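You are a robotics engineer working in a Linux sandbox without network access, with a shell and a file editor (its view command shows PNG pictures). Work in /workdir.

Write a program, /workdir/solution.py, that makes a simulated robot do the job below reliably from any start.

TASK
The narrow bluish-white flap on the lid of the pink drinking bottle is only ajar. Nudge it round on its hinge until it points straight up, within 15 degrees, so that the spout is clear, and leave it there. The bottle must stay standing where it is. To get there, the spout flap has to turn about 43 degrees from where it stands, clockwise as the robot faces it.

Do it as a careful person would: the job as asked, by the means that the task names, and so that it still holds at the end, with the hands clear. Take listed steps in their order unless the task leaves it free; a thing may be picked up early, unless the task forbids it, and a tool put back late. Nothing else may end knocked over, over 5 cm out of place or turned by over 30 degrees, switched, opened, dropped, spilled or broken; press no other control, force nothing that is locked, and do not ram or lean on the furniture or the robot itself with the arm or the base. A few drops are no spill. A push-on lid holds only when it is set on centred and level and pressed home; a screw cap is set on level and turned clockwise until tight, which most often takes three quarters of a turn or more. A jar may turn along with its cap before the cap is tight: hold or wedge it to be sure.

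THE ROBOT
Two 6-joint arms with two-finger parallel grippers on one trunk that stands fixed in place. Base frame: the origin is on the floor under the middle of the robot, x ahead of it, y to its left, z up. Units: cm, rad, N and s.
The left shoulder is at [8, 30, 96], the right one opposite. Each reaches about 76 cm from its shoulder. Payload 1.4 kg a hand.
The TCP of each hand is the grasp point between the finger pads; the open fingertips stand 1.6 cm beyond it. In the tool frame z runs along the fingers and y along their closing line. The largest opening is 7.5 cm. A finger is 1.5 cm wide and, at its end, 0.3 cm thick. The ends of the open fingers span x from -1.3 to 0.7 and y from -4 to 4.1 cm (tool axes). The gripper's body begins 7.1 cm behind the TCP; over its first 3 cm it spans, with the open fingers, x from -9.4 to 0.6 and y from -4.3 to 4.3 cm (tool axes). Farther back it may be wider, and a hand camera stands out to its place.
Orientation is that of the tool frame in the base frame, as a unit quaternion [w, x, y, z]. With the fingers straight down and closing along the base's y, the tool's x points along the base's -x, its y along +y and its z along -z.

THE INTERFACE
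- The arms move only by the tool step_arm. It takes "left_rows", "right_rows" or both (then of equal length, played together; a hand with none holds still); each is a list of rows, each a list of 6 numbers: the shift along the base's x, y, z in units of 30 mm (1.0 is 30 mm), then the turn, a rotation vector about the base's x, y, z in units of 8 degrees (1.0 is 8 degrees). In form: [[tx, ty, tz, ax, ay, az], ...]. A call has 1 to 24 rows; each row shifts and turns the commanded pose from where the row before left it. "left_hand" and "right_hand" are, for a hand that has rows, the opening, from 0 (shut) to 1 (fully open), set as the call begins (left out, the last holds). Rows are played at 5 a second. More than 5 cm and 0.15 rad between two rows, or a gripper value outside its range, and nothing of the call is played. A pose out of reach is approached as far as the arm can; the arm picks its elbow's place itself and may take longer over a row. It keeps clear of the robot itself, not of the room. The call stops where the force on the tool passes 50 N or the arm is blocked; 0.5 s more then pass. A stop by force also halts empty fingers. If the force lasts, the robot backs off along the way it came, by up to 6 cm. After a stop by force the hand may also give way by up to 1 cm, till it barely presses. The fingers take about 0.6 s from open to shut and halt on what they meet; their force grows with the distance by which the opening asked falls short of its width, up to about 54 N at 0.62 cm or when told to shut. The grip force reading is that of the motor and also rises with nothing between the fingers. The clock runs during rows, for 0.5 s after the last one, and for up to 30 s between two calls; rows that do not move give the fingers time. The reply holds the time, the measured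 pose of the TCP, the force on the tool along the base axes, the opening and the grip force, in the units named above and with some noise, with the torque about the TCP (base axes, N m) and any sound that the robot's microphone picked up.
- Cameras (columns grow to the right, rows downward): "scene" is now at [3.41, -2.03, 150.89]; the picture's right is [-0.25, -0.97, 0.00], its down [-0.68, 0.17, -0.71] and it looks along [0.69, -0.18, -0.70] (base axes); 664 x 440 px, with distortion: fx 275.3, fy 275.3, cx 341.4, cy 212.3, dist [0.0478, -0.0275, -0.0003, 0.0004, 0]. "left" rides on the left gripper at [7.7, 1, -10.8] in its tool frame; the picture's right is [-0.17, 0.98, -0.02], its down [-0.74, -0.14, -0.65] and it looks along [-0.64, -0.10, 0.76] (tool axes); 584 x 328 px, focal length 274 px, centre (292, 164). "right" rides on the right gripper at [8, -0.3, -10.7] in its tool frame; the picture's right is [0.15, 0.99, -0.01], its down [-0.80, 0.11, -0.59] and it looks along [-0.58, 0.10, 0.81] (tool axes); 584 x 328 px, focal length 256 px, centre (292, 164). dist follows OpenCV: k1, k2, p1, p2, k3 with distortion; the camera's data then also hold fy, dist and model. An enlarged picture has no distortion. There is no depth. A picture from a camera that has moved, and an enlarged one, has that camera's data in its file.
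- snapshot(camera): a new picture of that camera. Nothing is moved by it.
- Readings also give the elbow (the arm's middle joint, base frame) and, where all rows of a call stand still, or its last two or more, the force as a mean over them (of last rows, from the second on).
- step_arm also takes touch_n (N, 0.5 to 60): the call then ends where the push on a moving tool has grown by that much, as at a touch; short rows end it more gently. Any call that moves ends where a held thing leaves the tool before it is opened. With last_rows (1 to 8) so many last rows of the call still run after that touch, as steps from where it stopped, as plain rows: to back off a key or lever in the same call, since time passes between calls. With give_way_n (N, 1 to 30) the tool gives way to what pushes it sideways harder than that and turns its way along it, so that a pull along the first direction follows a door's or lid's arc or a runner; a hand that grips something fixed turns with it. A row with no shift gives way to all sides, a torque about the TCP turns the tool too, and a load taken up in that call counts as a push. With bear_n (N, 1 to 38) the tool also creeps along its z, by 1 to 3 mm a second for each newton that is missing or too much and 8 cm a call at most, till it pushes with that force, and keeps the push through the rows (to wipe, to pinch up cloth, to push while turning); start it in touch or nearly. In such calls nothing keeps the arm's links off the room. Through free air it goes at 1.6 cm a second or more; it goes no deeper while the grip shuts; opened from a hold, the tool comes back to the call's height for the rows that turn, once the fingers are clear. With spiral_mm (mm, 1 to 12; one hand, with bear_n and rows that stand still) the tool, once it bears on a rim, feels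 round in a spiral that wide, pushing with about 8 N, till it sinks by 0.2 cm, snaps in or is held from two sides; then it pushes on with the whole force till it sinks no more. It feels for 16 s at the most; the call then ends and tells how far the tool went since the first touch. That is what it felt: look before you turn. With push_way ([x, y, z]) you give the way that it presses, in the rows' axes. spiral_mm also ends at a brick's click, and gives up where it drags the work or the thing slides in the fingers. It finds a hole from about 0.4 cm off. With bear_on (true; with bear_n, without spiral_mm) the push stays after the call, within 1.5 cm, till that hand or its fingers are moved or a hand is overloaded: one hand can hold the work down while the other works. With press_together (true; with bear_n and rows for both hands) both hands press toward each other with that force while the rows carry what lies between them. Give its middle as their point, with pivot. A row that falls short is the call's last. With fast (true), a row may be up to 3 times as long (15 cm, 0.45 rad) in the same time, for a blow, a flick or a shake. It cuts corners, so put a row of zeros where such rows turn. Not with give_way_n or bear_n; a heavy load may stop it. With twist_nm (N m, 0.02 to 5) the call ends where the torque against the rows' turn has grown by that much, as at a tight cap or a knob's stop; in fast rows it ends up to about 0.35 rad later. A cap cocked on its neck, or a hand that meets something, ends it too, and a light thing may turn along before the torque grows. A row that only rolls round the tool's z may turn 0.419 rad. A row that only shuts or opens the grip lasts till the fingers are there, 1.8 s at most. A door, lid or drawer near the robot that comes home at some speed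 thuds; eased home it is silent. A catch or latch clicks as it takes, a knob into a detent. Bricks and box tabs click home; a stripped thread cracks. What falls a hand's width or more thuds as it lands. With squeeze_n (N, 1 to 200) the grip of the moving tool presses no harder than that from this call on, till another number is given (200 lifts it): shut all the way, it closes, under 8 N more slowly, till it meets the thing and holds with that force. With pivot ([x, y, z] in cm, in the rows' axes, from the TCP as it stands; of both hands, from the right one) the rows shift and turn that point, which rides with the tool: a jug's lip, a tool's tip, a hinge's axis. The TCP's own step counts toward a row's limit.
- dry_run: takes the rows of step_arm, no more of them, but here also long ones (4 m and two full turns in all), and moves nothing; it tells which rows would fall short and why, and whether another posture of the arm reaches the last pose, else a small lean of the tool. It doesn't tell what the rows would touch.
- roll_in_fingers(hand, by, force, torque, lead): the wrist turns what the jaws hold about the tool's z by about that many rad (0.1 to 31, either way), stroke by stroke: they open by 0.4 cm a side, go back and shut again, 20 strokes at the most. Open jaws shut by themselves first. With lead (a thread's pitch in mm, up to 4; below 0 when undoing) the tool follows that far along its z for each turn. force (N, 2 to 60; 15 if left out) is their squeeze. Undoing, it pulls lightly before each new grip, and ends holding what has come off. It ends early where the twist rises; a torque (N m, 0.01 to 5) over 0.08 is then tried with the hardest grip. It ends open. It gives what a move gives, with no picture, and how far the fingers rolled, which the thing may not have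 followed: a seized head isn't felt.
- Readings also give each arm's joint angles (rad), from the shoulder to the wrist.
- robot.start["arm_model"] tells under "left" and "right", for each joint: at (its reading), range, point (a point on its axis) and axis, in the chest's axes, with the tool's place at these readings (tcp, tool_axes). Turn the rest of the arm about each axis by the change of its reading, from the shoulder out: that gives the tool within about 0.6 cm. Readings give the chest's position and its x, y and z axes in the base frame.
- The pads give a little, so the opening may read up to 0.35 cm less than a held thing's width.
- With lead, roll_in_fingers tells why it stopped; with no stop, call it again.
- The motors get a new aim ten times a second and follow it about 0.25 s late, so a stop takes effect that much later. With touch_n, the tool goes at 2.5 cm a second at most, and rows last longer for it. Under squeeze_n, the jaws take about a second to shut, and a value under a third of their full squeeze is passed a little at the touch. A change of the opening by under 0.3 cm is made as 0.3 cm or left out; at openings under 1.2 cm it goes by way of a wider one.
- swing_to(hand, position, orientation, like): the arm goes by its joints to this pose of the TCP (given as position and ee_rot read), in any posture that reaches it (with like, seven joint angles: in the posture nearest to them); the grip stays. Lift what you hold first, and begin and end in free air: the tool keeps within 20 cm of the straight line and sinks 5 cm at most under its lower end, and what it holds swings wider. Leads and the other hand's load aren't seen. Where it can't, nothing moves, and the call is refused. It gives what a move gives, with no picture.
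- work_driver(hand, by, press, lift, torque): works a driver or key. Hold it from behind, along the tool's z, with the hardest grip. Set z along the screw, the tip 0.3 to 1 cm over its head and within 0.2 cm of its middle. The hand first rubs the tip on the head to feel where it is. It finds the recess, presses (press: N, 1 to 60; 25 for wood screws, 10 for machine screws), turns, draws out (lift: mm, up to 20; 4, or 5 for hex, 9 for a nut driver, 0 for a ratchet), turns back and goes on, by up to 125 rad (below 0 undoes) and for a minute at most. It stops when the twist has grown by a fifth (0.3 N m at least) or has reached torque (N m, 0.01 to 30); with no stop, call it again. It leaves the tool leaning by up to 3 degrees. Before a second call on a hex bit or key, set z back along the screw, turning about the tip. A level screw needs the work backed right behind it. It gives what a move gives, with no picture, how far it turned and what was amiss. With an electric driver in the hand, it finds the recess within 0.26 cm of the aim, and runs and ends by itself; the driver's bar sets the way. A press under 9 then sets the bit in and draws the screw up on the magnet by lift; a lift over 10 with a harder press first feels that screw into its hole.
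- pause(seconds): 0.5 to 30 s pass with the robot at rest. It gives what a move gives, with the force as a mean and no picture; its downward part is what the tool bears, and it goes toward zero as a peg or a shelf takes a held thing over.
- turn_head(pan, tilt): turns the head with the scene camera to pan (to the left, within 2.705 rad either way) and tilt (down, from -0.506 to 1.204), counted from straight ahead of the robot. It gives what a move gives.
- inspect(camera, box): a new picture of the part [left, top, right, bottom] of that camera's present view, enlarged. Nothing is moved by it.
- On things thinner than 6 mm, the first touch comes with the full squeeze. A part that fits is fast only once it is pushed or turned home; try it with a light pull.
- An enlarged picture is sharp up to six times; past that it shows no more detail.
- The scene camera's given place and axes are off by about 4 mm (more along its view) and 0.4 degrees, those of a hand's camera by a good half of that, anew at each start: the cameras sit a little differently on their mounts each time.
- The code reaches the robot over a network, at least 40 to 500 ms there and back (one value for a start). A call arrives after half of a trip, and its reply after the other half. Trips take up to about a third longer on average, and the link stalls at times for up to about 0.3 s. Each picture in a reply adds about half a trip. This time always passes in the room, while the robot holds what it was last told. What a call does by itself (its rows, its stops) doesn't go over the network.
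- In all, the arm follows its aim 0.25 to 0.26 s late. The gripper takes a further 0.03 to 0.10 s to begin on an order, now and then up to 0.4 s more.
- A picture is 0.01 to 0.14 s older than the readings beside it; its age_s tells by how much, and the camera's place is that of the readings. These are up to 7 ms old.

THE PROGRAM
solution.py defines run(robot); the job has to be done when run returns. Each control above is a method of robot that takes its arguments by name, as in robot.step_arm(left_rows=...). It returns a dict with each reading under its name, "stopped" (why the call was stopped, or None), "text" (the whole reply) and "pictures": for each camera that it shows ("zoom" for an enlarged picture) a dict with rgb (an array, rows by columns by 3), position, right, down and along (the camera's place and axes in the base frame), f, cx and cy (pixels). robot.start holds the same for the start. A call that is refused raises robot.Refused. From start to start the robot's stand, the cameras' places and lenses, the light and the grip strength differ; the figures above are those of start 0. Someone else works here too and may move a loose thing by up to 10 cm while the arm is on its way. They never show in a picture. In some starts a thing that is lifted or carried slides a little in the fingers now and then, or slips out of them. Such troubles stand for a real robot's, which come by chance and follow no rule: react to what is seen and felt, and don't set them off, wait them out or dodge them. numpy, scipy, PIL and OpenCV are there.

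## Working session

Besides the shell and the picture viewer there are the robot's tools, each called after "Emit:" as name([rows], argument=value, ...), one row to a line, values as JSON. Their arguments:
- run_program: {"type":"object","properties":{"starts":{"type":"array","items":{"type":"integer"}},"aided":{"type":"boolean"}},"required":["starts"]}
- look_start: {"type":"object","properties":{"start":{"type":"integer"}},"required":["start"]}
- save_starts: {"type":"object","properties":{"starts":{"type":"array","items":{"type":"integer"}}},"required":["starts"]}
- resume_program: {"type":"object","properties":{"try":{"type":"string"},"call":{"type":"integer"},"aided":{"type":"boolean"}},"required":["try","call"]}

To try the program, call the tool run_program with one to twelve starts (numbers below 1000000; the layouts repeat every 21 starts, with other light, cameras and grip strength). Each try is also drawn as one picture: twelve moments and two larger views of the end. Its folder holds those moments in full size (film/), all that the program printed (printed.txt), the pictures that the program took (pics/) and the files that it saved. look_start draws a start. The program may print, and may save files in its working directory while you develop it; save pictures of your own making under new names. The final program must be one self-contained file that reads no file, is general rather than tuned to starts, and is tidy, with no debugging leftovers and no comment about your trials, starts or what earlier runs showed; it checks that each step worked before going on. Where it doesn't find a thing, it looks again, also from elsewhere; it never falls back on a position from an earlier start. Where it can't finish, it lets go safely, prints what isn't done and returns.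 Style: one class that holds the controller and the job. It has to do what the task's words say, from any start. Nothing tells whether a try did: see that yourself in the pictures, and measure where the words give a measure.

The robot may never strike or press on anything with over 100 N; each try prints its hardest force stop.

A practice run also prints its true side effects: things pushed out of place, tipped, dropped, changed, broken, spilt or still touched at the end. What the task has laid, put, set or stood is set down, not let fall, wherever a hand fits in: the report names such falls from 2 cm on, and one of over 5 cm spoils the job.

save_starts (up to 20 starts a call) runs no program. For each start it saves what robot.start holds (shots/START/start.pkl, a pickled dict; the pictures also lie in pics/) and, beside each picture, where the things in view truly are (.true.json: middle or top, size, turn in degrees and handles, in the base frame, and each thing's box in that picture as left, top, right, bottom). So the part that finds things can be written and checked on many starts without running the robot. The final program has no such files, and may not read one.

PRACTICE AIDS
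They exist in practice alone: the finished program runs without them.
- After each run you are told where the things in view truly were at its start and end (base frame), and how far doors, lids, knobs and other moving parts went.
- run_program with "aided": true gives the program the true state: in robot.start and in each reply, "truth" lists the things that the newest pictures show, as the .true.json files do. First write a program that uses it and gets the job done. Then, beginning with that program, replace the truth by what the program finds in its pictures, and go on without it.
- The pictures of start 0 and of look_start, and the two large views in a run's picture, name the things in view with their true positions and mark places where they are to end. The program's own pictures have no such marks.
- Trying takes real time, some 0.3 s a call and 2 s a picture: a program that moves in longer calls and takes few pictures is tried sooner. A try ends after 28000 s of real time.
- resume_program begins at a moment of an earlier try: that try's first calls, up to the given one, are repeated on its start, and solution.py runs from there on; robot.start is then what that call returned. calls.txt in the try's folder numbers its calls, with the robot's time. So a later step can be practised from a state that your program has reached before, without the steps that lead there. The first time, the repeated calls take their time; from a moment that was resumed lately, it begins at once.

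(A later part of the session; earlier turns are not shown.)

View /workdir/m0.png

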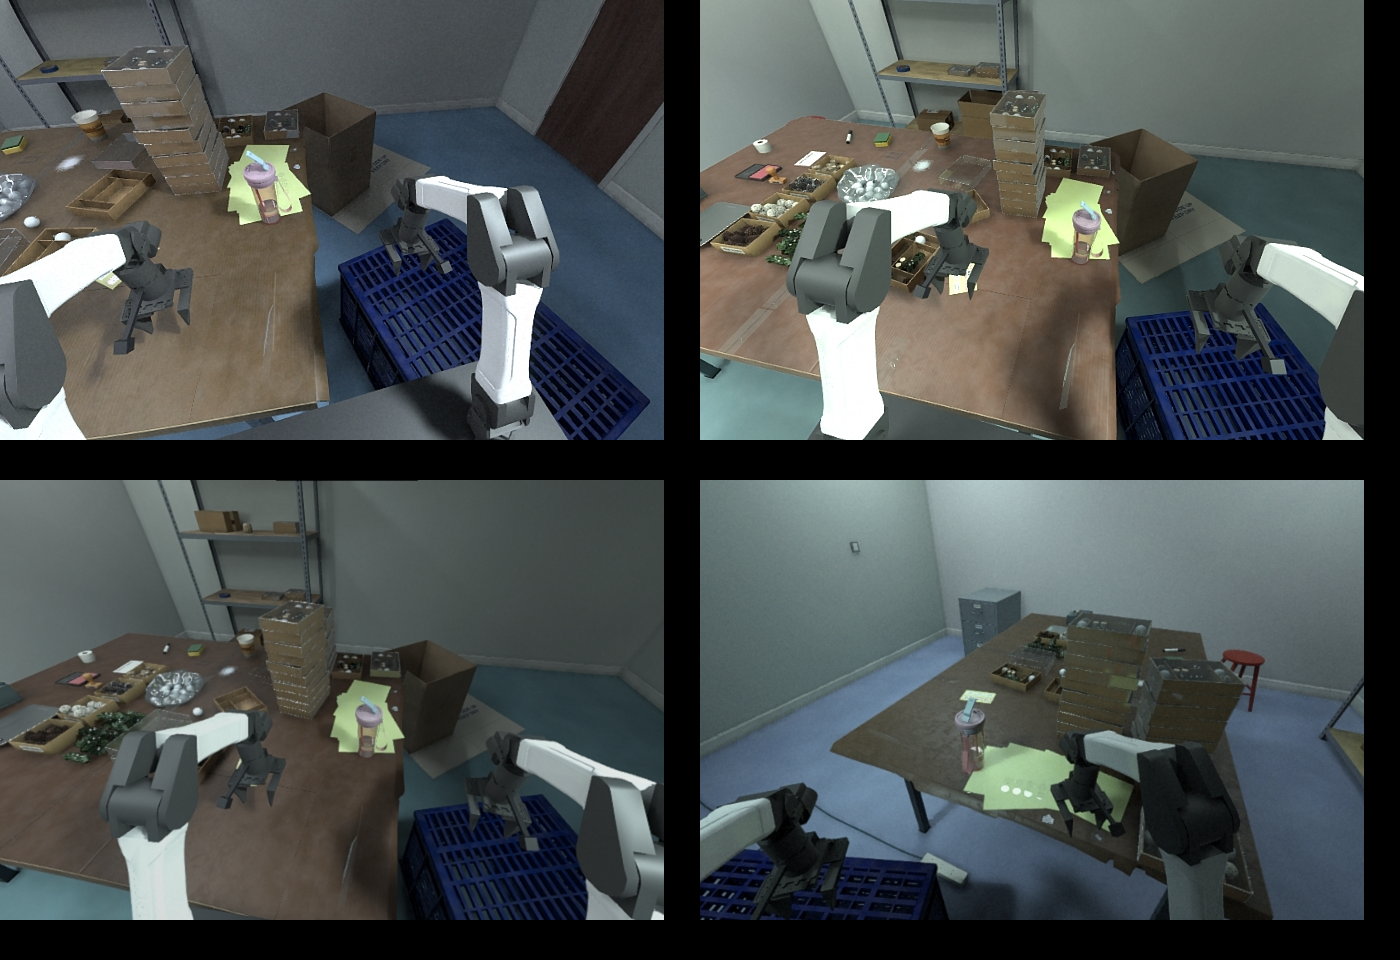

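View /workdir/m4.png

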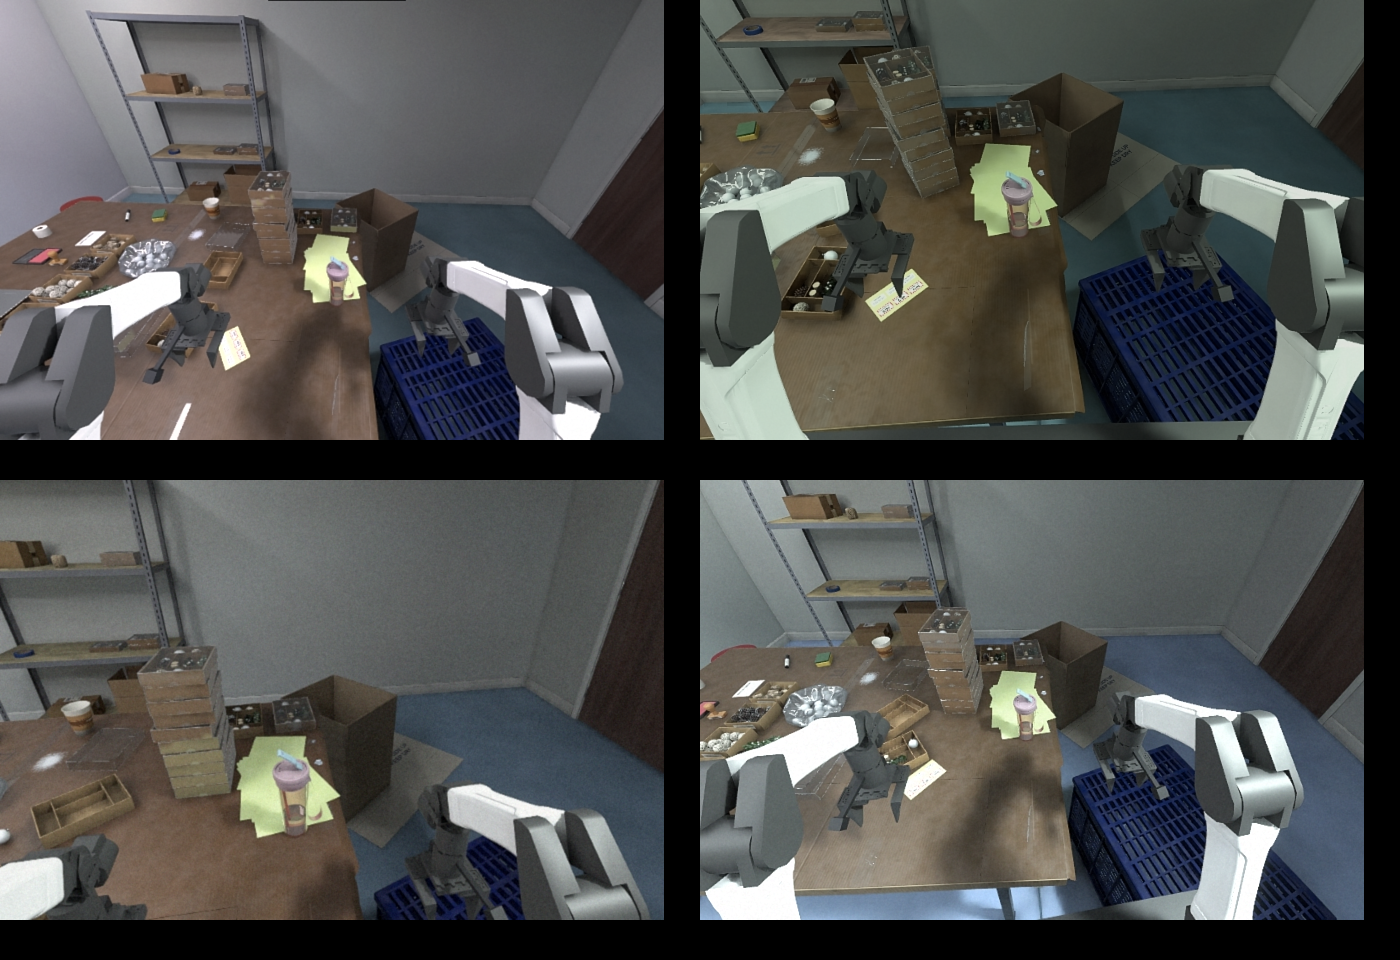

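View /workdir/m8.png

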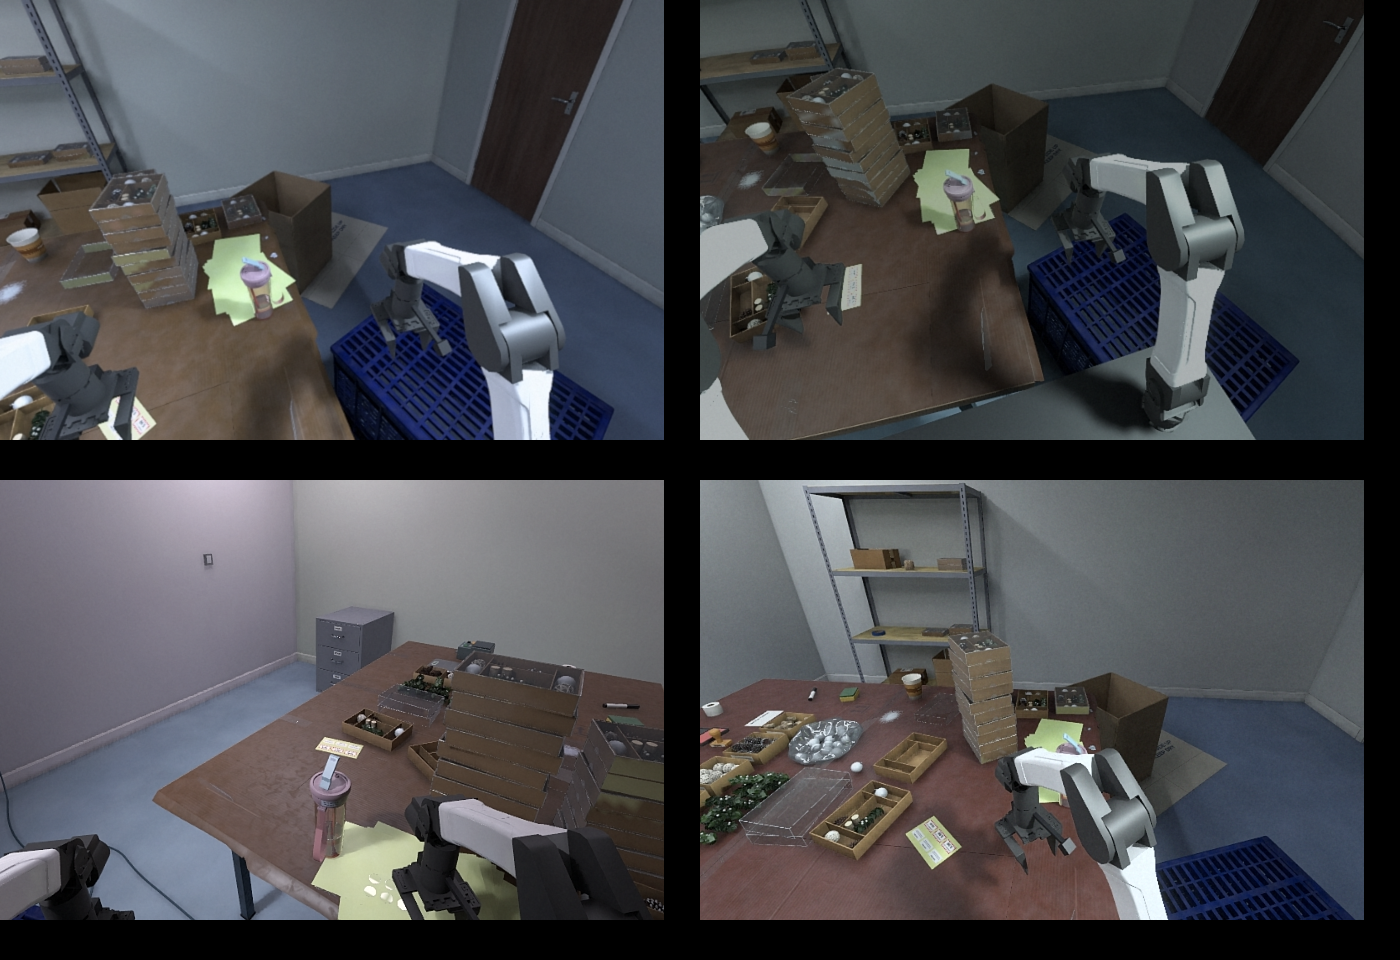

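View /workdir/m12.png

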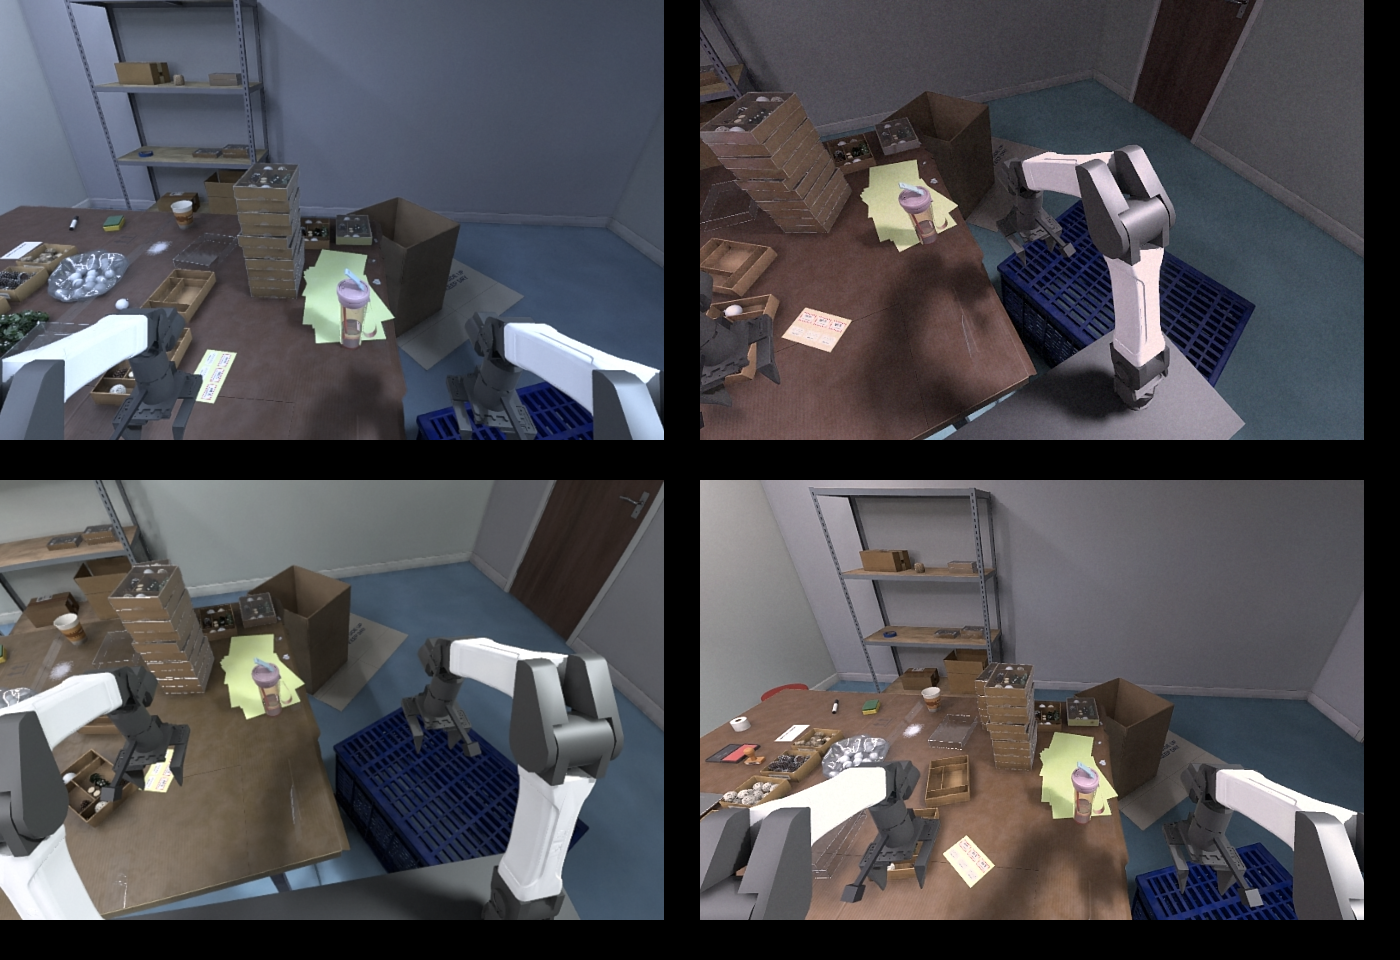

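Emit:
save_starts(starts=[20,21,24,31,32,41,45,52,53,62,66,73,74,83,22,23,25,26,27,28])

```text
shots/20: start.pkl, pics/000_scene.true.json, pics/000_right.true.json, pics/000_left.true.json
shots/21: start.pkl, pics/000_scene.true.json, pics/000_right.true.json, pics/000_left.true.json
shots/24: start.pkl, pics/000_scene.true.json, pics/000_right.true.json, pics/000_left.true.json
shots/31: start.pkl, pics/000_scene.true.json, pics/000_right.true.json, pics/000_left.true.json
shots/32: start.pkl, pics/000_scene.true.json, pics/000_right.true.json, pics/000_left.true.json
shots/41: start.pkl, pics/000_scene.true.json, pics/000_right.true.json, pics/000_left.true.json
shots/45: start.pkl, pics/000_scene.true.json, pics/000_right.true.json, pics/000_left.true.json
shots/52: start.pkl, pics/000_scene.true.json, pics/000_right.true.json, pics/000_left.true.json
shots/53: start.pkl, pics/000_scene.true.json, pics/000_right.true.json, pics/000_left.true.json
shots/62: start.pkl, pics/000_scene.true.json, pics/000_right.true.json, pics/000_left.true.json
shots/66: start.pkl, pics/000_scene.true.json, pics/000_right.true.json, pics/000_left.true.json
shots/73: start.pkl, pics/000_scene.true.json, pics/000_right.true.json, pics/000_left.true.json
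shots/74: start.pkl, pics/000_scene.true.json, pics/000_right.true.json, pics/000_left.true.json
shots/83: start.pkl, pics/000_scene.true.json, pics/000_right.true.json, pics/000_left.true.json
shots/22: start.pkl, pics/000_scene.true.json, pics/000_right.true.json, pics/000_left.true.json
shots/23: start.pkl, pics/000_scene.true.json, pics/000_right.true.json, pics/000_left.true.json
shots/25: start.pkl, pics/000_scene.true.json, pics/000_right.true.json, pics/000_left.true.json
shots/26: start.pkl, pics/000_scene.true.json, pics/000_right.true.json, pics/000_left.true.json
shots/27: start.pkl, pics/000_scene.true.json, pics/000_right.true.json, pics/000_left.true.json
shots/28: start.pkl, pics/000_scene.true.json, pics/000_right.true.json, pics/000_left.true.json
```

```bash
cd /workdir; python3 -c "
import pickle,json,os
import numpy as np
for i in sorted(map(int,os.listdir('shots')),key=lambda i:(i%21,i)):
    t=json.load(open(f'shots/{i}/pics/000_scene.true.json'))
    d=pickle.load(open(f'shots/{i}/start.pkl','rb'))
    T={x['name']:x for x in t['things']}
    f=T.get('spout flap'); b=T.get('pink drinking bottle'); l=T.get('pink bottle lid')
    if f:
        h=np.array(f['handles'][0])-f['pivot']; c=np.array(f['centre'])-f['pivot']
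        print(i%21,i,f['pivot'],f['axis'],f['now'],'L',np.linalg.norm(h).round(2),np.degrees(np.arctan2(h[2],np.hypot(*h[:2]))).round(1),np.linalg.norm(c).round(2),np.degrees(np.arctan2(c[2],np.hypot(*c[:2]))).round(1),d['head pan, tilt'], b and b['foot_top_z'])
    else: print(i%21,i,None)
"
```

```text
0 0 [75.0, 3.2, 102.5] [0.99, -0.1, 0.01] 47.3 L 7.48 50.9 4.0 53.0 [-0.248, 0.777] [81.4, 101.1]
0 21 [75.0, 3.2, 102.5] [0.99, -0.1, 0.01] 47.3 L 7.48 50.9 4.0 53.0 [-0.218, 0.623] [81.4, 101.1]
1 1 [70.9, -0.8, 92.1] [1.0, 0.03, 0.01] 43.0 L 6.79 46.2 3.61 48.3 [0.239, 0.784] None
1 22 [70.9, -0.8, 92.1] [1.0, 0.03, 0.01] 43.0 L 6.79 46.2 3.61 48.3 [0.379, 0.735] None
2 2 [70.3, -0.5, 97.9] [1.0, -0.07, 0.01] 40.0 L 7.22 43.8 3.89 46.0 [0.141, 0.668] [77.4, 96.5]
2 23 [70.3, -0.5, 97.9] [1.0, -0.07, 0.01] 40.0 L 7.22 43.8 3.89 46.0 [0.307, 0.778] [77.4, 96.5]
3 3 [74.4, -5.8, 101.8] [-0.65, -0.76, 0.01] 40.0 L 7.42 43.4 3.94 45.4 [-0.284, 0.581] None
3 24 [74.4, -5.8, 101.8] [-0.65, -0.76, 0.01] 40.0 L 7.42 43.4 3.94 45.4 [-0.11, 0.716] None
3 45 [74.4, -5.8, 101.8] [-0.65, -0.76, 0.01] 40.0 L 7.42 43.4 3.94 45.4 [-0.253, 0.456] None
3 66 [74.4, -5.8, 101.8] [-0.65, -0.76, 0.01] 40.0 L 7.42 43.4 3.94 45.4 [0.051, 0.48] None
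4 4 [72.1, -9.4, 87.3] [1.0, -0.1, 0.01] 40.0 L 6.31 43.0 3.4 44.9 [-0.051, 0.616] None
4 25 [72.1, -9.4, 87.3] [1.0, -0.1, 0.01] 40.0 L 6.31 43.0 3.4 44.9 [0.051, 0.915] None
5 5 [69.5, 0.3, 88.9] [1.0, 0.03, 0.01] 40.0 L 6.44 44.3 3.47 46.1 [-0.023, 0.82] None
5 26 [69.5, 0.3, 88.9] [1.0, 0.03, 0.01] 40.0 L 6.44 44.3 3.47 46.1 [-0.387, 0.86] None
6 6 [76.5, -6.6, 99.8] [1.0, -0.04, 0.01] 40.0 L 7.29 43.3 3.89 46.0 [-0.187, 0.475] None
6 27 [76.5, -6.6, 99.8] [1.0, -0.04, 0.01] 40.0 L 7.29 43.3 3.89 46.0 [0.042, 0.787] None
7 7 [75.4, -11.0, 88.7] [0.99, -0.12, 0.01] 40.0 L 6.53 43.5 3.48 45.9 [-0.155, 0.719] [70.3, 87.4]
7 28 [75.4, -11.0, 88.7] [0.99, -0.12, 0.01] 40.0 L 6.53 43.5 3.48 45.9 [0.002, 0.429] [70.3, 87.4]
8 8 [74.9, -2.0, 90.9] [1.0, 0.07, 0.01] 40.0 L 6.66 43.7 3.61 46.0 [-0.318, 0.609] None
9 9 [70.9, -6.7, 92.1] [1.0, -0.07, 0.01] 40.0 L 6.73 43.1 3.61 46.1 [-0.291, 0.834] None
10 10 [66.9, -13.9, 102.2] [-0.71, -0.71, 0.01] 49.2 L 7.36 52.0 3.96 53.9 [-0.171, 0.469] [81.1, 100.7]
10 31 [66.9, -13.9, 102.2] [-0.71, -0.71, 0.01] 49.2 L 7.36 52.0 3.96 53.9 [-0.258, 0.845] [81.1, 100.7]
10 52 [66.9, -13.9, 102.2] [-0.71, -0.71, 0.01] 49.2 L 7.36 52.0 3.96 53.9 [0.061, 0.723] [81.1, 100.7]
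10 73 [66.9, -13.9, 102.2] [-0.71, -0.71, 0.01] 49.2 L 7.36 52.0 3.96 53.9 [-0.412, 0.637] None
11 11 [55.1, -54.5, 98.6] [0.78, -0.63, 0.01] 43.5 L 7.22 47.2 3.87 48.5 [-0.585, 0.496] [78.1, 97.2]
11 32 [55.1, -54.5, 98.6] [0.78, -0.63, 0.01] 43.5 L 7.22 47.2 3.87 48.5 [-0.86, 0.417] [78.1, 97.2]
11 53 [55.1, -54.5, 98.6] [0.78, -0.63, 0.01] 43.5 L 7.22 47.2 3.87 48.5 [-0.59, 0.728] [78.1, 97.2]
11 74 [55.1, -54.5, 98.6] [0.78, -0.63, 0.01] 43.5 L 7.22 47.2 3.87 48.5 [-0.953, 0.447] [78.1, 97.2]
12 12 [74.5, -10.8, 96.7] [1.0, -0.08, 0.01] 44.3 L 7.08 47.2 3.83 49.2 [0.005, 0.489] [76.5, 95.3]
13 13 [71.2, -11.9, 92.0] [1.0, -0.08, 0.01] 40.0 L 6.73 43.1 3.54 44.9 [-0.515, 0.827] [72.9, 90.6]
14 14 [73.4, 5.7, 86.3] [0.99, 0.1, 0.01] 43.2 L 6.39 46.1 3.41 47.1 [-0.147, 0.846] [68.2, 85.0]
15 15 [70.0, -12.2, 88.3] [1.0, -0.07, 0.01] 40.0 L 6.45 43.0 3.47 46.1 [0.014, 0.538] [70.1, 87.0]
16 16 [70.5, 2.0, 89.8] [1.0, 0.1, 0.01] 40.0 L 6.6 43.0 3.55 44.8 [0.358, 0.546] None
17 17 [73.4, 4.1, 87.0] [0.99, 0.11, 0.01] 50.2 L 6.46 53.6 3.47 56.6 [-0.185, 0.77] [68.8, 85.7]
18 18 [70.3, -10.2, 89.0] [1.0, -0.05, 0.0] 45.9 L 6.6 49.3 3.56 51.8 [-0.091, 0.613] [70.6, 87.8]
19 19 [69.0, 3.9, 89.4] [1.0, 0.09, 0.01] 40.0 L 6.53 43.6 3.47 46.1 [0.239, 0.588] None
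20 20 [72.7, 4.9, 97.9] [0.99, 0.11, 0.01] 45.4 L 7.04 48.9 3.78 50.2 [-0.182, 0.461] [77.7, 96.5]
20 41 [72.7, 4.9, 97.9] [0.99, 0.11, 0.01] 45.4 L 7.04 48.9 3.78 50.2 [0.356, 0.853] [77.7, 96.5]
20 62 [72.7, 4.9, 97.9] [0.99, 0.11, 0.01] 45.4 L 7.04 48.9 3.78 50.2 [0.264, 0.634] [77.7, 96.5]
20 83 [72.7, 4.9, 97.9] [0.99, 0.11, 0.01] 45.4 L 7.04 48.9 3.78 50.2 [0.096, 0.501] [77.7, 96.5]
```

```bash
cd /workdir; cat > solution.py <<'EOF'
import numpy as np, pickle
def run(robot):
    s=robot.start
    print(s['truth'])
    tr=s['truth']
    if isinstance(tr,dict): 
        print(tr.keys())
    def find(tr):
        if isinstance(tr,dict):
            if tr.get('name')=='spout flap': return tr
            for v in tr.values():
                r=find(v)
                if r: return r
        elif isinstance(tr,list):
            for v in tr:
                r=find(v)
                if r: return r
    f=find(tr)
    b=f['box']; cx=(b[0]+b[2])/2; cy=(b[1]+b[3])/2
    out=[]
    for w,h,dy in((55,37,20),(30,30,5),(110,73,20)):
        r=robot.inspect(camera='scene',box=[int(cx-w),int(cy-h+dy),int(cx+w),int(cy+h+dy)])
        print(r['text']); print(r.keys())
        z=r['pictures']['zoom']; print({k:(v.shape if k=='rgb' else v) for k,v in z.items()})
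        out.append(r)
    r=robot.turn_head(pan=float(np.arctan2(f['pivot'][1],f['pivot'][0])),tilt=0.6)
    print(r['text'], r['pictures'].keys())
    r=robot.dry_run(left_rows=[[10,0,5,0,-10,0],[5,0,0,0,0,0]])
    print(r)
    r=robot.step_arm(left_rows=[[0,0,1,0,0,0]],left_hand=0)
    print(r['text'], r['pictures'].keys(), r.keys())
    pickle.dump(out,open('z.pkl','wb'))
EOF
```

```text
(no output)
```

Emit:
run_program(starts=[0,3], aided=true)

```text
start 0: the program crashed; ended at 0 s after 0 calls; force stops 0; side effects: none; picture: runs/003_start0/film.png
truly, at the start (base frame, cm): spout flap middle [75.2, 5.6, 105.7], turned to 47.3 degrees (shut 0.0, open 130.0); price label middle [62.0, 50.5, 81.5], turned -37.0 degrees; label backing card middle [67.2, 49.1, 81.4], turned -37.0 degrees; caution label middle [64.5, 53.7, 81.5], turned -37.0 degrees; pink drinking bottle middle [75.3, 5.9, 91.2], turned -6.0 degrees; pink bottle lid middle [75.3, 5.9, 93.0], turned -6.0 degrees
truly, at the end (base frame, cm): spout flap middle [75.2, 5.6, 105.7], turned to 47.3 degrees (shut 0.0, open 130.0); price label middle [62.0, 50.5, 81.5], turned -37.0 degrees; label backing card middle [67.2, 49.1, 81.4], turned -37.0 degrees; caution label middle [64.5, 53.7, 81.5], turned -37.0 degrees; pink drinking bottle middle [75.3, 5.9, 91.2], turned -6.0 degrees; pink bottle lid middle [75.3, 5.9, 93.0], turned -6.0 degrees
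truly, parts that move: spout flap turns from 0 (shut) to 130 (open) degrees: 47.3 at the start, 47.3 to 47.3 on the way, 47.3 at the end
[{'name': 'spout flap', 'centre': [75.2, 5.6, 105.7], 'handles': [[75.4, 7.9, 108.3]], 'moves': 'turns', 'axis': [0.99, -0.1, 0.01], 'pivot': [75.0, 3.2, 102.5], 'now': 47.3, 'shut_open': [0.0, 130.0]}, {'name': 'price label', 'centre': [62.0, 50.5, 81.5], 'size': [4.3, 2.6, 0.0], 'yaw': -37.0, 'tilt': 0, 'foot_top_z': [81.5, 81.5]}, {'name': 'label backing card', 'centre': [67.2, 49.1, 81.4], 'size': [15.6, 9.2, 0.1], 'yaw': -37.0, 'tilt': 0, 'foot_top_z': [81.4, 81.5]}, {'name': 'caution label', 'centre': [64.5, 53.7, 81.5], 'size': [4.3, 2.2, 0.0], 'yaw': -37.0, 'tilt': 0, 'foot_top_z': [81.5, 81.5]}, {'name': 'pink drinking bottle', 'centre': [75.3, 5.9, 91.2], 'size': [7.6, 7.4, 19.7], 'yaw': -6.0, 'tilt': 0, 'foot_top_z': [81.4, 101.1]}, {'name': 'pink bottle lid', 'centre': [75.3, 5.9, 93.0], 'size': [9.4, 9.4, 19.2], 'yaw': -6.0, 'tilt': 0, 'foot_top_z': [83.4, 102.7]}]
Traceback (most recent call last):
  File "solution.py", line 19, in run
    b=f['box']; cx=(b[0]+b[2])/2; cy=(b[1]+b[3])/2
      ~^^^^^^^
KeyError: 'box'

start 3: the program crashed; ended at 0 s after 0 calls; force stops 0; side effects: none; picture: runs/003_start3/film.png
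truly, at the start (base frame, cm): spout flap middle [76.5, -7.6, 104.6], turned to 40.0 degrees (shut 0.0, open 130.0); brown pine cone middle [32.3, -44.6, 82.7], turned 50.0 degrees; white bauble middle [35.9, -47.5, 83.1], turned 50.0 degrees; round clear sticker middle [57.6, -24.7, 81.0], turned -131.0 degrees; twine ball middle [38.9, -49.6, 82.8], turned -130.0 degrees; small yellow backing sheet middle [58.5, -37.1, 80.8], its own corners [[63.9, -19.2, 80.8], [39.9, -40.0, 80.8], [53.0, -55.1, 80.8], [77.1, -34.3, 80.8]], 100% lying open; round clear sticker middle [60.6, -26.5, 81.0], turned -131.0 degrees; round clear sticker middle [62.6, -23.3, 81.0], turned -131.0 degrees; bare yellow backing sheet middle [64.2, -25.1, 80.9], its own corners [[57.9, -6.9, 80.7], [49.5, -37.6, 80.9], [70.5, -43.3, 80.9], [78.9, -12.6, 80.8]], 100% lying open; bare yellow backing sheet middle [65.2, -27.2, 80.9], its own corners [[61.6, -8.2, 80.8], [48.8, -37.3, 80.9], [68.7, -46.1, 80.9], [81.6, -17.0, 80.8]], 100% lying open; clear lid middle [31.0, -54.8, 83.3], turned -130.0 degrees; bare yellow backing sheet middle [65.5, -27.5, 80.8], its own corners [[63.8, -8.3, 80.8], [48.2, -36.0, 80.8], [67.2, -46.7, 80.9], [82.8, -18.9, 80.8]], 100% lying open; lidded gift tray middle [31.0, -54.8, 82.9], turned -130.0 degrees; bare yellow backing sheet middle [66.1, -28.2, 80.8], its own corners [[67.2, -9.0, 80.8], [47.8, -34.2, 80.8], [65.0, -47.5, 80.8], [84.4, -22.3, 80.8]], 100% lying open; brown pine cone middle [50.9, -56.7, 82.7], turned 53.0 degrees; yellow sticker sheet middle [67.8, -21.4, 80.9], its own corners [[66.7, -2.2, 80.8], [50.3, -29.5, 81.2], [68.9, -40.7, 81.1], [85.3, -13.4, 80.8]], 100% lying open
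truly, at the end (base frame, cm): spout flap middle [76.5, -7.6, 104.6], turned to 40.0 degrees (shut 0.0, open 130.0); brown pine cone middle [32.3, -44.6, 82.7], turned 50.0 degrees; white bauble middle [35.9, -47.5, 83.1], turned 50.0 degrees; round clear sticker middle [57.6, -24.7, 81.0], turned -131.0 degrees; twine ball middle [38.9, -49.6, 82.8], turned -130.0 degrees; small yellow backing sheet middle [58.5, -37.1, 80.8], its own corners [[63.9, -19.2, 80.8], [39.9, -40.0, 80.8], [53.0, -55.1, 80.8], [77.1, -34.3, 80.8]], 100% lying open; round clear sticker middle [60.6, -26.5, 81.0], turned -131.0 degrees; round clear sticker middle [62.6, -23.3, 81.0], turned -131.0 degrees; bare yellow backing sheet middle [64.2, -25.1, 80.9], its own corners [[57.9, -6.9, 80.7], [49.5, -37.6, 80.9], [70.5, -43.3, 80.9], [78.9, -12.6, 80.8]], 100% lying open; bare yellow backing sheet middle [65.2, -27.2, 80.9], its own corners [[61.6, -8.2, 80.8], [48.8, -37.3, 80.9], [68.7, -46.1, 80.9], [81.6, -17.0, 80.8]], 100% lying open; clear lid middle [31.0, -54.8, 83.3], turned -130.0 degrees; bare yellow backing sheet middle [65.5, -27.5, 80.8], its own corners [[63.8, -8.3, 80.8], [48.2, -36.0, 80.8], [67.2, -46.7, 80.9], [82.8, -18.9, 80.8]], 100% lying open; lidded gift tray middle [31.0, -54.8, 82.9], turned -130.0 degrees; bare yellow backing sheet middle [66.1, -28.2, 80.8], its own corners [[67.2, -9.0, 80.8], [47.8, -34.2, 80.8], [65.0, -47.5, 80.8], [84.4, -22.3, 80.8]], 100% lying open; brown pine cone middle [50.9, -56.7, 82.7], turned 53.0 degrees; yellow sticker sheet middle [67.8, -21.4, 80.9], its own corners [[66.7, -2.2, 80.8], [50.3, -29.5, 81.2], [68.9, -40.7, 81.1], [85.3, -13.4, 80.8]], 100% lying open
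truly, parts that move: spout flap turns from 0 (shut) to 130 (open) degrees: 40 at the start, 40 to 40 on the way, 40 at the end
'size': [2.7, 2.7, 0.0], 'yaw': -131.0, 'tilt': 0, 'foot_top_z': [81.0, 81.0]}, {'name': 'round clear sticker', 'centre': [62.6, -23.3, 81.0], 'size': [2.7, 2.7, 0.0], 'yaw': -131.0, 'tilt': 0, 'foot_top_z': [81.0, 81.0]}, {'name': 'bare yellow backing sheet', 'centre': [64.2, -25.1, 80.9], 'corners': [[70.5, -43.3, 80.9], [78.9, -12.6, 80.8], [57.9, -6.9, 80.7], [49.5, -37.6, 80.9]], 'top_z': 81.0, 'own_corners': [[57.9, -6.9, 80.7], [49.5, -37.6, 80.9], [70.5, -43.3, 80.9], [78.9, -12.6, 80.8]], 'lies_open': 1.0}, {'name': 'bare yellow backing sheet', 'centre': [65.2, -27.2, 80.9], 'corners': [[68.7, -46.1, 80.9], [81.6, -17.0, 80.8], [61.6, -8.2, 80.8], [48.8, -37.3, 80.9]], 'top_z': 80.9, 'own_corners': [[61.6, -8.2, 80.8], [48.8, -37.3, 80.9], [68.7, -46.1, 80.9], [81.6, -17.0, 80.8]], 'lies_open': 1.0}, {'name': 'clear lid', 'centre': [31.0, -54.8, 83.3], 'size': [22.7, 16.4, 4.1], 'yaw': -130.0, 'tilt': 0, 'foot_top_z': [81.2, 85.3]}, {'name': 'bare yellow backing sheet', 'centre': [65.5, -27.5, 80.8], 'corners': [[67.2, -46.7, 80.9], [82.8, -18.9, 80.8], [63.8, -8.3, 80.8], [48.2, -36.0, 80.8]], 'top_z': 80.9, 'own_corners': [[63.8, -8.3, 80.8], [48.2, -36.0, 80.8], [67.2, -46.7, 80.9], [82.8, -18.9, 80.8]], 'lies_open': 1.0}, {'name': 'lidded gift tray', 'centre': [31.0, -54.8, 82.9], 'size': [22.1, 15.9, 4.3], 'yaw': -130.0, 'tilt': 0, 'foot_top_z': [80.8, 85.1]}, {'name': 'bare yellow backing sheet', 'centre': [66.1, -28.2, 80.8], 'corners': [[65.0, -47.5, 80.8], [84.4, -22.3, 80.8], [67.2, -9.0, 80.8], [47.8, -34.2, 80.8]], 'top_z': 80.8, 'own_corners': [[67.2, -9.0, 80.8], [47.8, -34.2, 80.8], [65.0, -47.5, 80.8], [84.4, -22.3, 80.8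]], 'lies_open': 1.0}, {'name': 'brown pine cone', 'centre': [50.9, -56.7, 82.7], 'size': [3.4, 3.4, 4.1], 'yaw': 53.0, 'tilt': 90, 'foot_top_z': [80.4, 84.9]}, {'name': 'yellow sticker sheet', 'centre': [67.8, -21.4, 80.9], 'corners': [[68.9, -40.7, 81.1], [85.3, -13.4, 80.8], [66.7, -2.2, 80.8], [50.3, -29.5, 81.2]], 'top_z': 81.2, 'own_corners': [[66.7, -2.2, 80.8], [50.3, -29.5, 81.2], [68.9, -40.7, 81.1], [85.3, -13.4, 80.8]], 'lies_open': 1.0}]
Traceback (most recent call last):
  File "solution.py", line 19, in run
    b=f['box']; cx=(b[0]+b[2])/2; cy=(b[1]+b[3])/2
      ~^^^^^^^
KeyError: 'box'
```

```bash
cd /workdir; cat > solution.py <<'EOF'
import numpy as np, pickle
def run(robot):
    s=robot.start
    f=[t for t in s['truth'] if t['name']=='spout flap'][0]
    p=s['pictures']['scene']; d=np.array(f['centre'])-p['position']
    cx=p['cx']+p['f']*d@p['right']/(d@p['along']); cy=p['cy']+p['f']*d@p['down']/(d@p['along'])
    out=[]
    for w,h,dy in((55,37,20),(30,30,5),(110,73,20)):
        r=robot.inspect(camera='scene',box=[int(cx-w),int(cy-h+dy),int(cx+w),int(cy+h+dy)])
        print(r['text']); print(r.keys())
        z=r['pictures']['zoom']; print({k:(v.shape if k=='rgb' else v) for k,v in z.items()})
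        out.append(r)
    r=robot.turn_head(pan=float(np.arctan2(f['pivot'][1],f['pivot'][0])),tilt=0.6)
    print(r['text'][-200:], r['pictures'].keys())
    r=robot.dry_run(left_rows=[[10,0,5,0,-10,0],[5,0,0,0,0,0]])
    print(r)
    r=robot.step_arm(left_rows=[[0,0,1,0,0,0]],left_hand=0)
    print(r['text'], r['pictures'].keys(), r.keys())
    pickle.dump(out,open('z.pkl','wb'))
EOF
```

```text
(no output)
```

Emit:
run_program(starts=[0], aided=true)

```text
start 0: the program ran to its end; ended at 4 s after 6 calls; force stops 0; side effects: none; picture: runs/004_start0/film.png
truly, at the start (base frame, cm): spout flap middle [75.2, 5.6, 105.7], turned to 47.3 degrees (shut 0.0, open 130.0); price label middle [62.0, 50.5, 81.5], turned -37.0 degrees; label backing card middle [67.2, 49.1, 81.4], turned -37.0 degrees; caution label middle [64.5, 53.7, 81.5], turned -37.0 degrees; pink drinking bottle middle [75.3, 5.9, 91.2], turned -6.0 degrees; pink bottle lid middle [75.3, 5.9, 93.0], turned -6.0 degrees
truly, at the end (base frame, cm): spout flap middle [75.2, 5.6, 105.7], turned to 47.3 degrees (shut 0.0, open 130.0); price label middle [62.0, 50.5, 81.5], turned -37.0 degrees; label backing card middle [67.2, 49.1, 81.4], turned -37.0 degrees; caution label middle [64.5, 53.7, 81.5], turned -37.0 degrees; pink drinking bottle middle [75.3, 5.9, 91.2], turned -6.0 degrees; pink bottle lid middle [75.3, 5.9, 93.0], turned -6.0 degrees
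truly, parts that move: spout flap turns from 0 (shut) to 130 (open) degrees: 47.3 at the start, 47.3 to 47.3 on the way, 47.3 at the end
ext': 'left hand would fall short: row 2 (row 2: the arm is stretched; short by 4.6 cm and 0.0 rad; no clear posture reaches the last pose from here)', 'left hand would fall short': 'row 2 (row 2: the arm is stretched; short by 4.6 cm and 0.0 rad; no clear posture reaches the last pose from here)', 'truth': [{'name': 'spout flap', 'centre': [75.2, 5.6, 105.7], 'handles': [[75.4, 7.9, 108.3]], 'moves': 'turns', 'axis': [0.99, -0.1, 0.01], 'pivot': [75.0, 3.2, 102.5], 'now': 47.3, 'shut_open': [0.0, 130.0]}, {'name': 'price label', 'centre': [62.0, 50.5, 81.5], 'size': [4.3, 2.6, 0.0], 'yaw': -37.0, 'tilt': 0, 'foot_top_z': [81.5, 81.5]}, {'name': 'label backing card', 'centre': [67.2, 49.1, 81.4], 'size': [15.6, 9.2, 0.1], 'yaw': -37.0, 'tilt': 0, 'foot_top_z': [81.4, 81.5]}, {'name': 'caution label', 'centre': [64.5, 53.7, 81.5], 'size': [4.3, 2.2, 0.0], 'yaw': -37.0, 'tilt': 0, 'foot_top_z': [81.5, 81.5]}, {'name': 'pink drinking bottle', 'centre': [75.3, 5.9, 91.2], 'size': [7.6, 7.4, 19.7], 'yaw': -6.0, 'tilt': 0, 'foot_top_z': [81.4, 101.1]}, {'name': 'pink bottle lid', 'centre': [75.3, 5.9, 93.0], 'size': [9.4, 9.4, 19.2], 'yaw': -6.0, 'tilt': 0, 'foot_top_z': [83.4, 102.7]}], 'pictures': {}}
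t: 3.8
left_position: [39.37, 29.92, 90.93]
left_ee_rot: [-0.009, 0.005, 1.0, 0.002]
left_contact_force: [-0.4, 0.8, -2.1]
left_moment: [-0.01, -0.04, 0.0]
left_gripper_width: 0.0
left_finger_force: 36.1
left_joint angles: [0.005, 0.449, 0.0, 1.557, 1.152, 1.576, -0.005]
left_elbow: [19.51, 29.9, 119.79]
right_position: [39.76, -29.91, 88.44]
right_ee_rot: [0.001, -0.006, 1.0, -0.003]
right_contact_force: [-0.3, -0.5, 0.6]
right_moment: [-0.02, 0.01, 0.01]
right_gripper_width: 7.5
right_finger_force: 0.1
right_joint angles: [0.007, 0.468, 0.0, 1.628, 1.044, 1.576, -0.005]
right_elbow: [19.91, -29.92, 119.6]
left joints allow a turn about the tool's z of: [2.094, -2.094]
chest position: [0.01, -0.01, 96.0]
chest axes: [[1.0, 0.0, 0.0], [0.0, 1.0, 0.0], [0.0, 0.0, 1.0]]
head pan, tilt: [0.042, 0.599] dict_keys([]) dict_keys(['stopped', 'text', 't', 'left_position', 'left_ee_rot', 'left_contact_force', 'left_moment', 'left_gripper_width', 'left_finger_force', 'left_joint angles', 'left_elbow', 'right_position', 'right_ee_rot', 'right_contact_force', 'right_moment', 'right_gripper_width', 'right_finger_force', 'right_joint angles', 'right_elbow', "left joints allow a turn about the tool's z of", 'chest position', 'chest axes', 'head pan, tilt', 'truth', 'pictures'])
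```

```bash
cd /workdir/runs/004_start0; ls -R . | head -60; cut -c1-600 printed.txt | head -24; cat calls.txt
```

```text
.:
calls.txt
film
film.png
pics
printed.txt
solution.py
z.pkl

./film:
00_0s.png
01_0s.png
02_0s.png
03_0s.png
04_0s.png
05_0s.png
06_4s.png
07_4s.png
08_4s.png
09_4s.png
10_4s.png
11_4s.png

./pics:
000_left.json
000_left.png
000_right.json
000_right.png
000_scene.json
000_scene.png
001_zoom.json
001_zoom.png
002_zoom.json
002_zoom.png
003_zoom.json
003_zoom.png
5.98 times; it has an f, cx and cy of its own
dict_keys(['stopped', 'text', '5.98 times; it has an f, cx and cy of its own', 'truth', 'pictures'])
{'position': array([  3.41,  -2.03, 150.89]), 'right': array([-0.2455, -0.9694,  0.    ]), 'down': array([-0.6793,  0.1721, -0.7134]), 'along': array([ 0.6916, -0.1752, -0.7007]), 'f': 1645.1, 'cx': 843.6, 'cy': 418.3, 'age_s': 0.047, 'rgb': (441, 664, 3)}
7.38 times; it has an f, cx and cy of its own
dict_keys(['stopped', 'text', '7.38 times; it has an f, cx and cy of its own', 'truth', 'pictures'])
{'position': array([  3.41,  -2.03, 150.89]), 'right': array([-0.2455, -0.9694,  0.    ]), 'down': array([-0.6793,  0.1721, -0.7134]), 'along': array([ 0.6916, -0.1752, -0.7007]), 'f': 2032.0, 'cx': 965.3, 'cy': 574.7, 'age_s': 0.047, 'rgb': (441, 664, 3)}
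3.04 times; it has an f, cx and cy of its own
dict_keys(['stopped', 'text', '3.04 times; it has an f, cx and cy of its own', 'truth', 'pictures'])
{'position': array([  3.41,  -2.03, 150.89]), 'right': array([-0.2455, -0.9694,  0.    ]), 'down': array([-0.6793,  0.1721, -0.7134]), 'along': array([ 0.6916, -0.1752, -0.7007]), 'f': 835.6, 'cx': 589.4, 'cy': 320.1, 'age_s': 0.046, 'rgb': (441, 664, 3)}
0.0, 1.628, 1.044, 1.576, -0.005]
right_elbow: [19.91, -29.92, 119.6]
chest position: [0.01, -0.01, 96.0]
chest axes: [[1.0, 0.0, 0.0], [0.0, 1.0, 0.0], [0.0, 0.0, 1.0]]
head pan, tilt: [0.042, 0.599] dict_keys([])
{'stopped': None, 'text': 'left hand would fall short: row 2 (row 2: the arm is stretched; short by 4.6 cm and 0.0 rad; no clear posture reaches the last pose from here)', 'left hand would fall short': 'row 2 (row 2: the arm is stretched; short by 4.6 cm and 0.0 rad; no clear posture reaches the last pose from here)', 'truth': [{'name': 'spout flap', 'centre': [75.2, 5.6, 105.7], 'handles': [[75.4, 7.9, 108.3]], 'moves': 'turns', 'axis': [0.99, -0.1, 0.01], 'pivot': [75.0, 3.2, 102.5], 'now': 47.3, 'shut_open': [0.0, 130.0]}, {'name': 'price label', 'centre': [62.0, 50.5, 81.5], 'size': [4.3, 
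t: 3.8
left_position: [39.37, 29.92, 90.93]
left_ee_rot: [-0.009, 0.005, 1.0, 0.002]
left_contact_force: [-0.4, 0.8, -2.1]
left_moment: [-0.01, -0.04, 0.0]
left_gripper_width: 0.0
left_finger_force: 36.1
left_joint angles: [0.005, 0.449, 0.0, 1.557, 1.152, 1.576, -0.005]
left_elbow: [19.51, 29.9, 119.79]
1 0.1 s inspect
2 0.4 s inspect
3 0.7 s inspect
4 2.2 s turn_head
5 2.4 s dry_run
6 3.8 s step_arm
```

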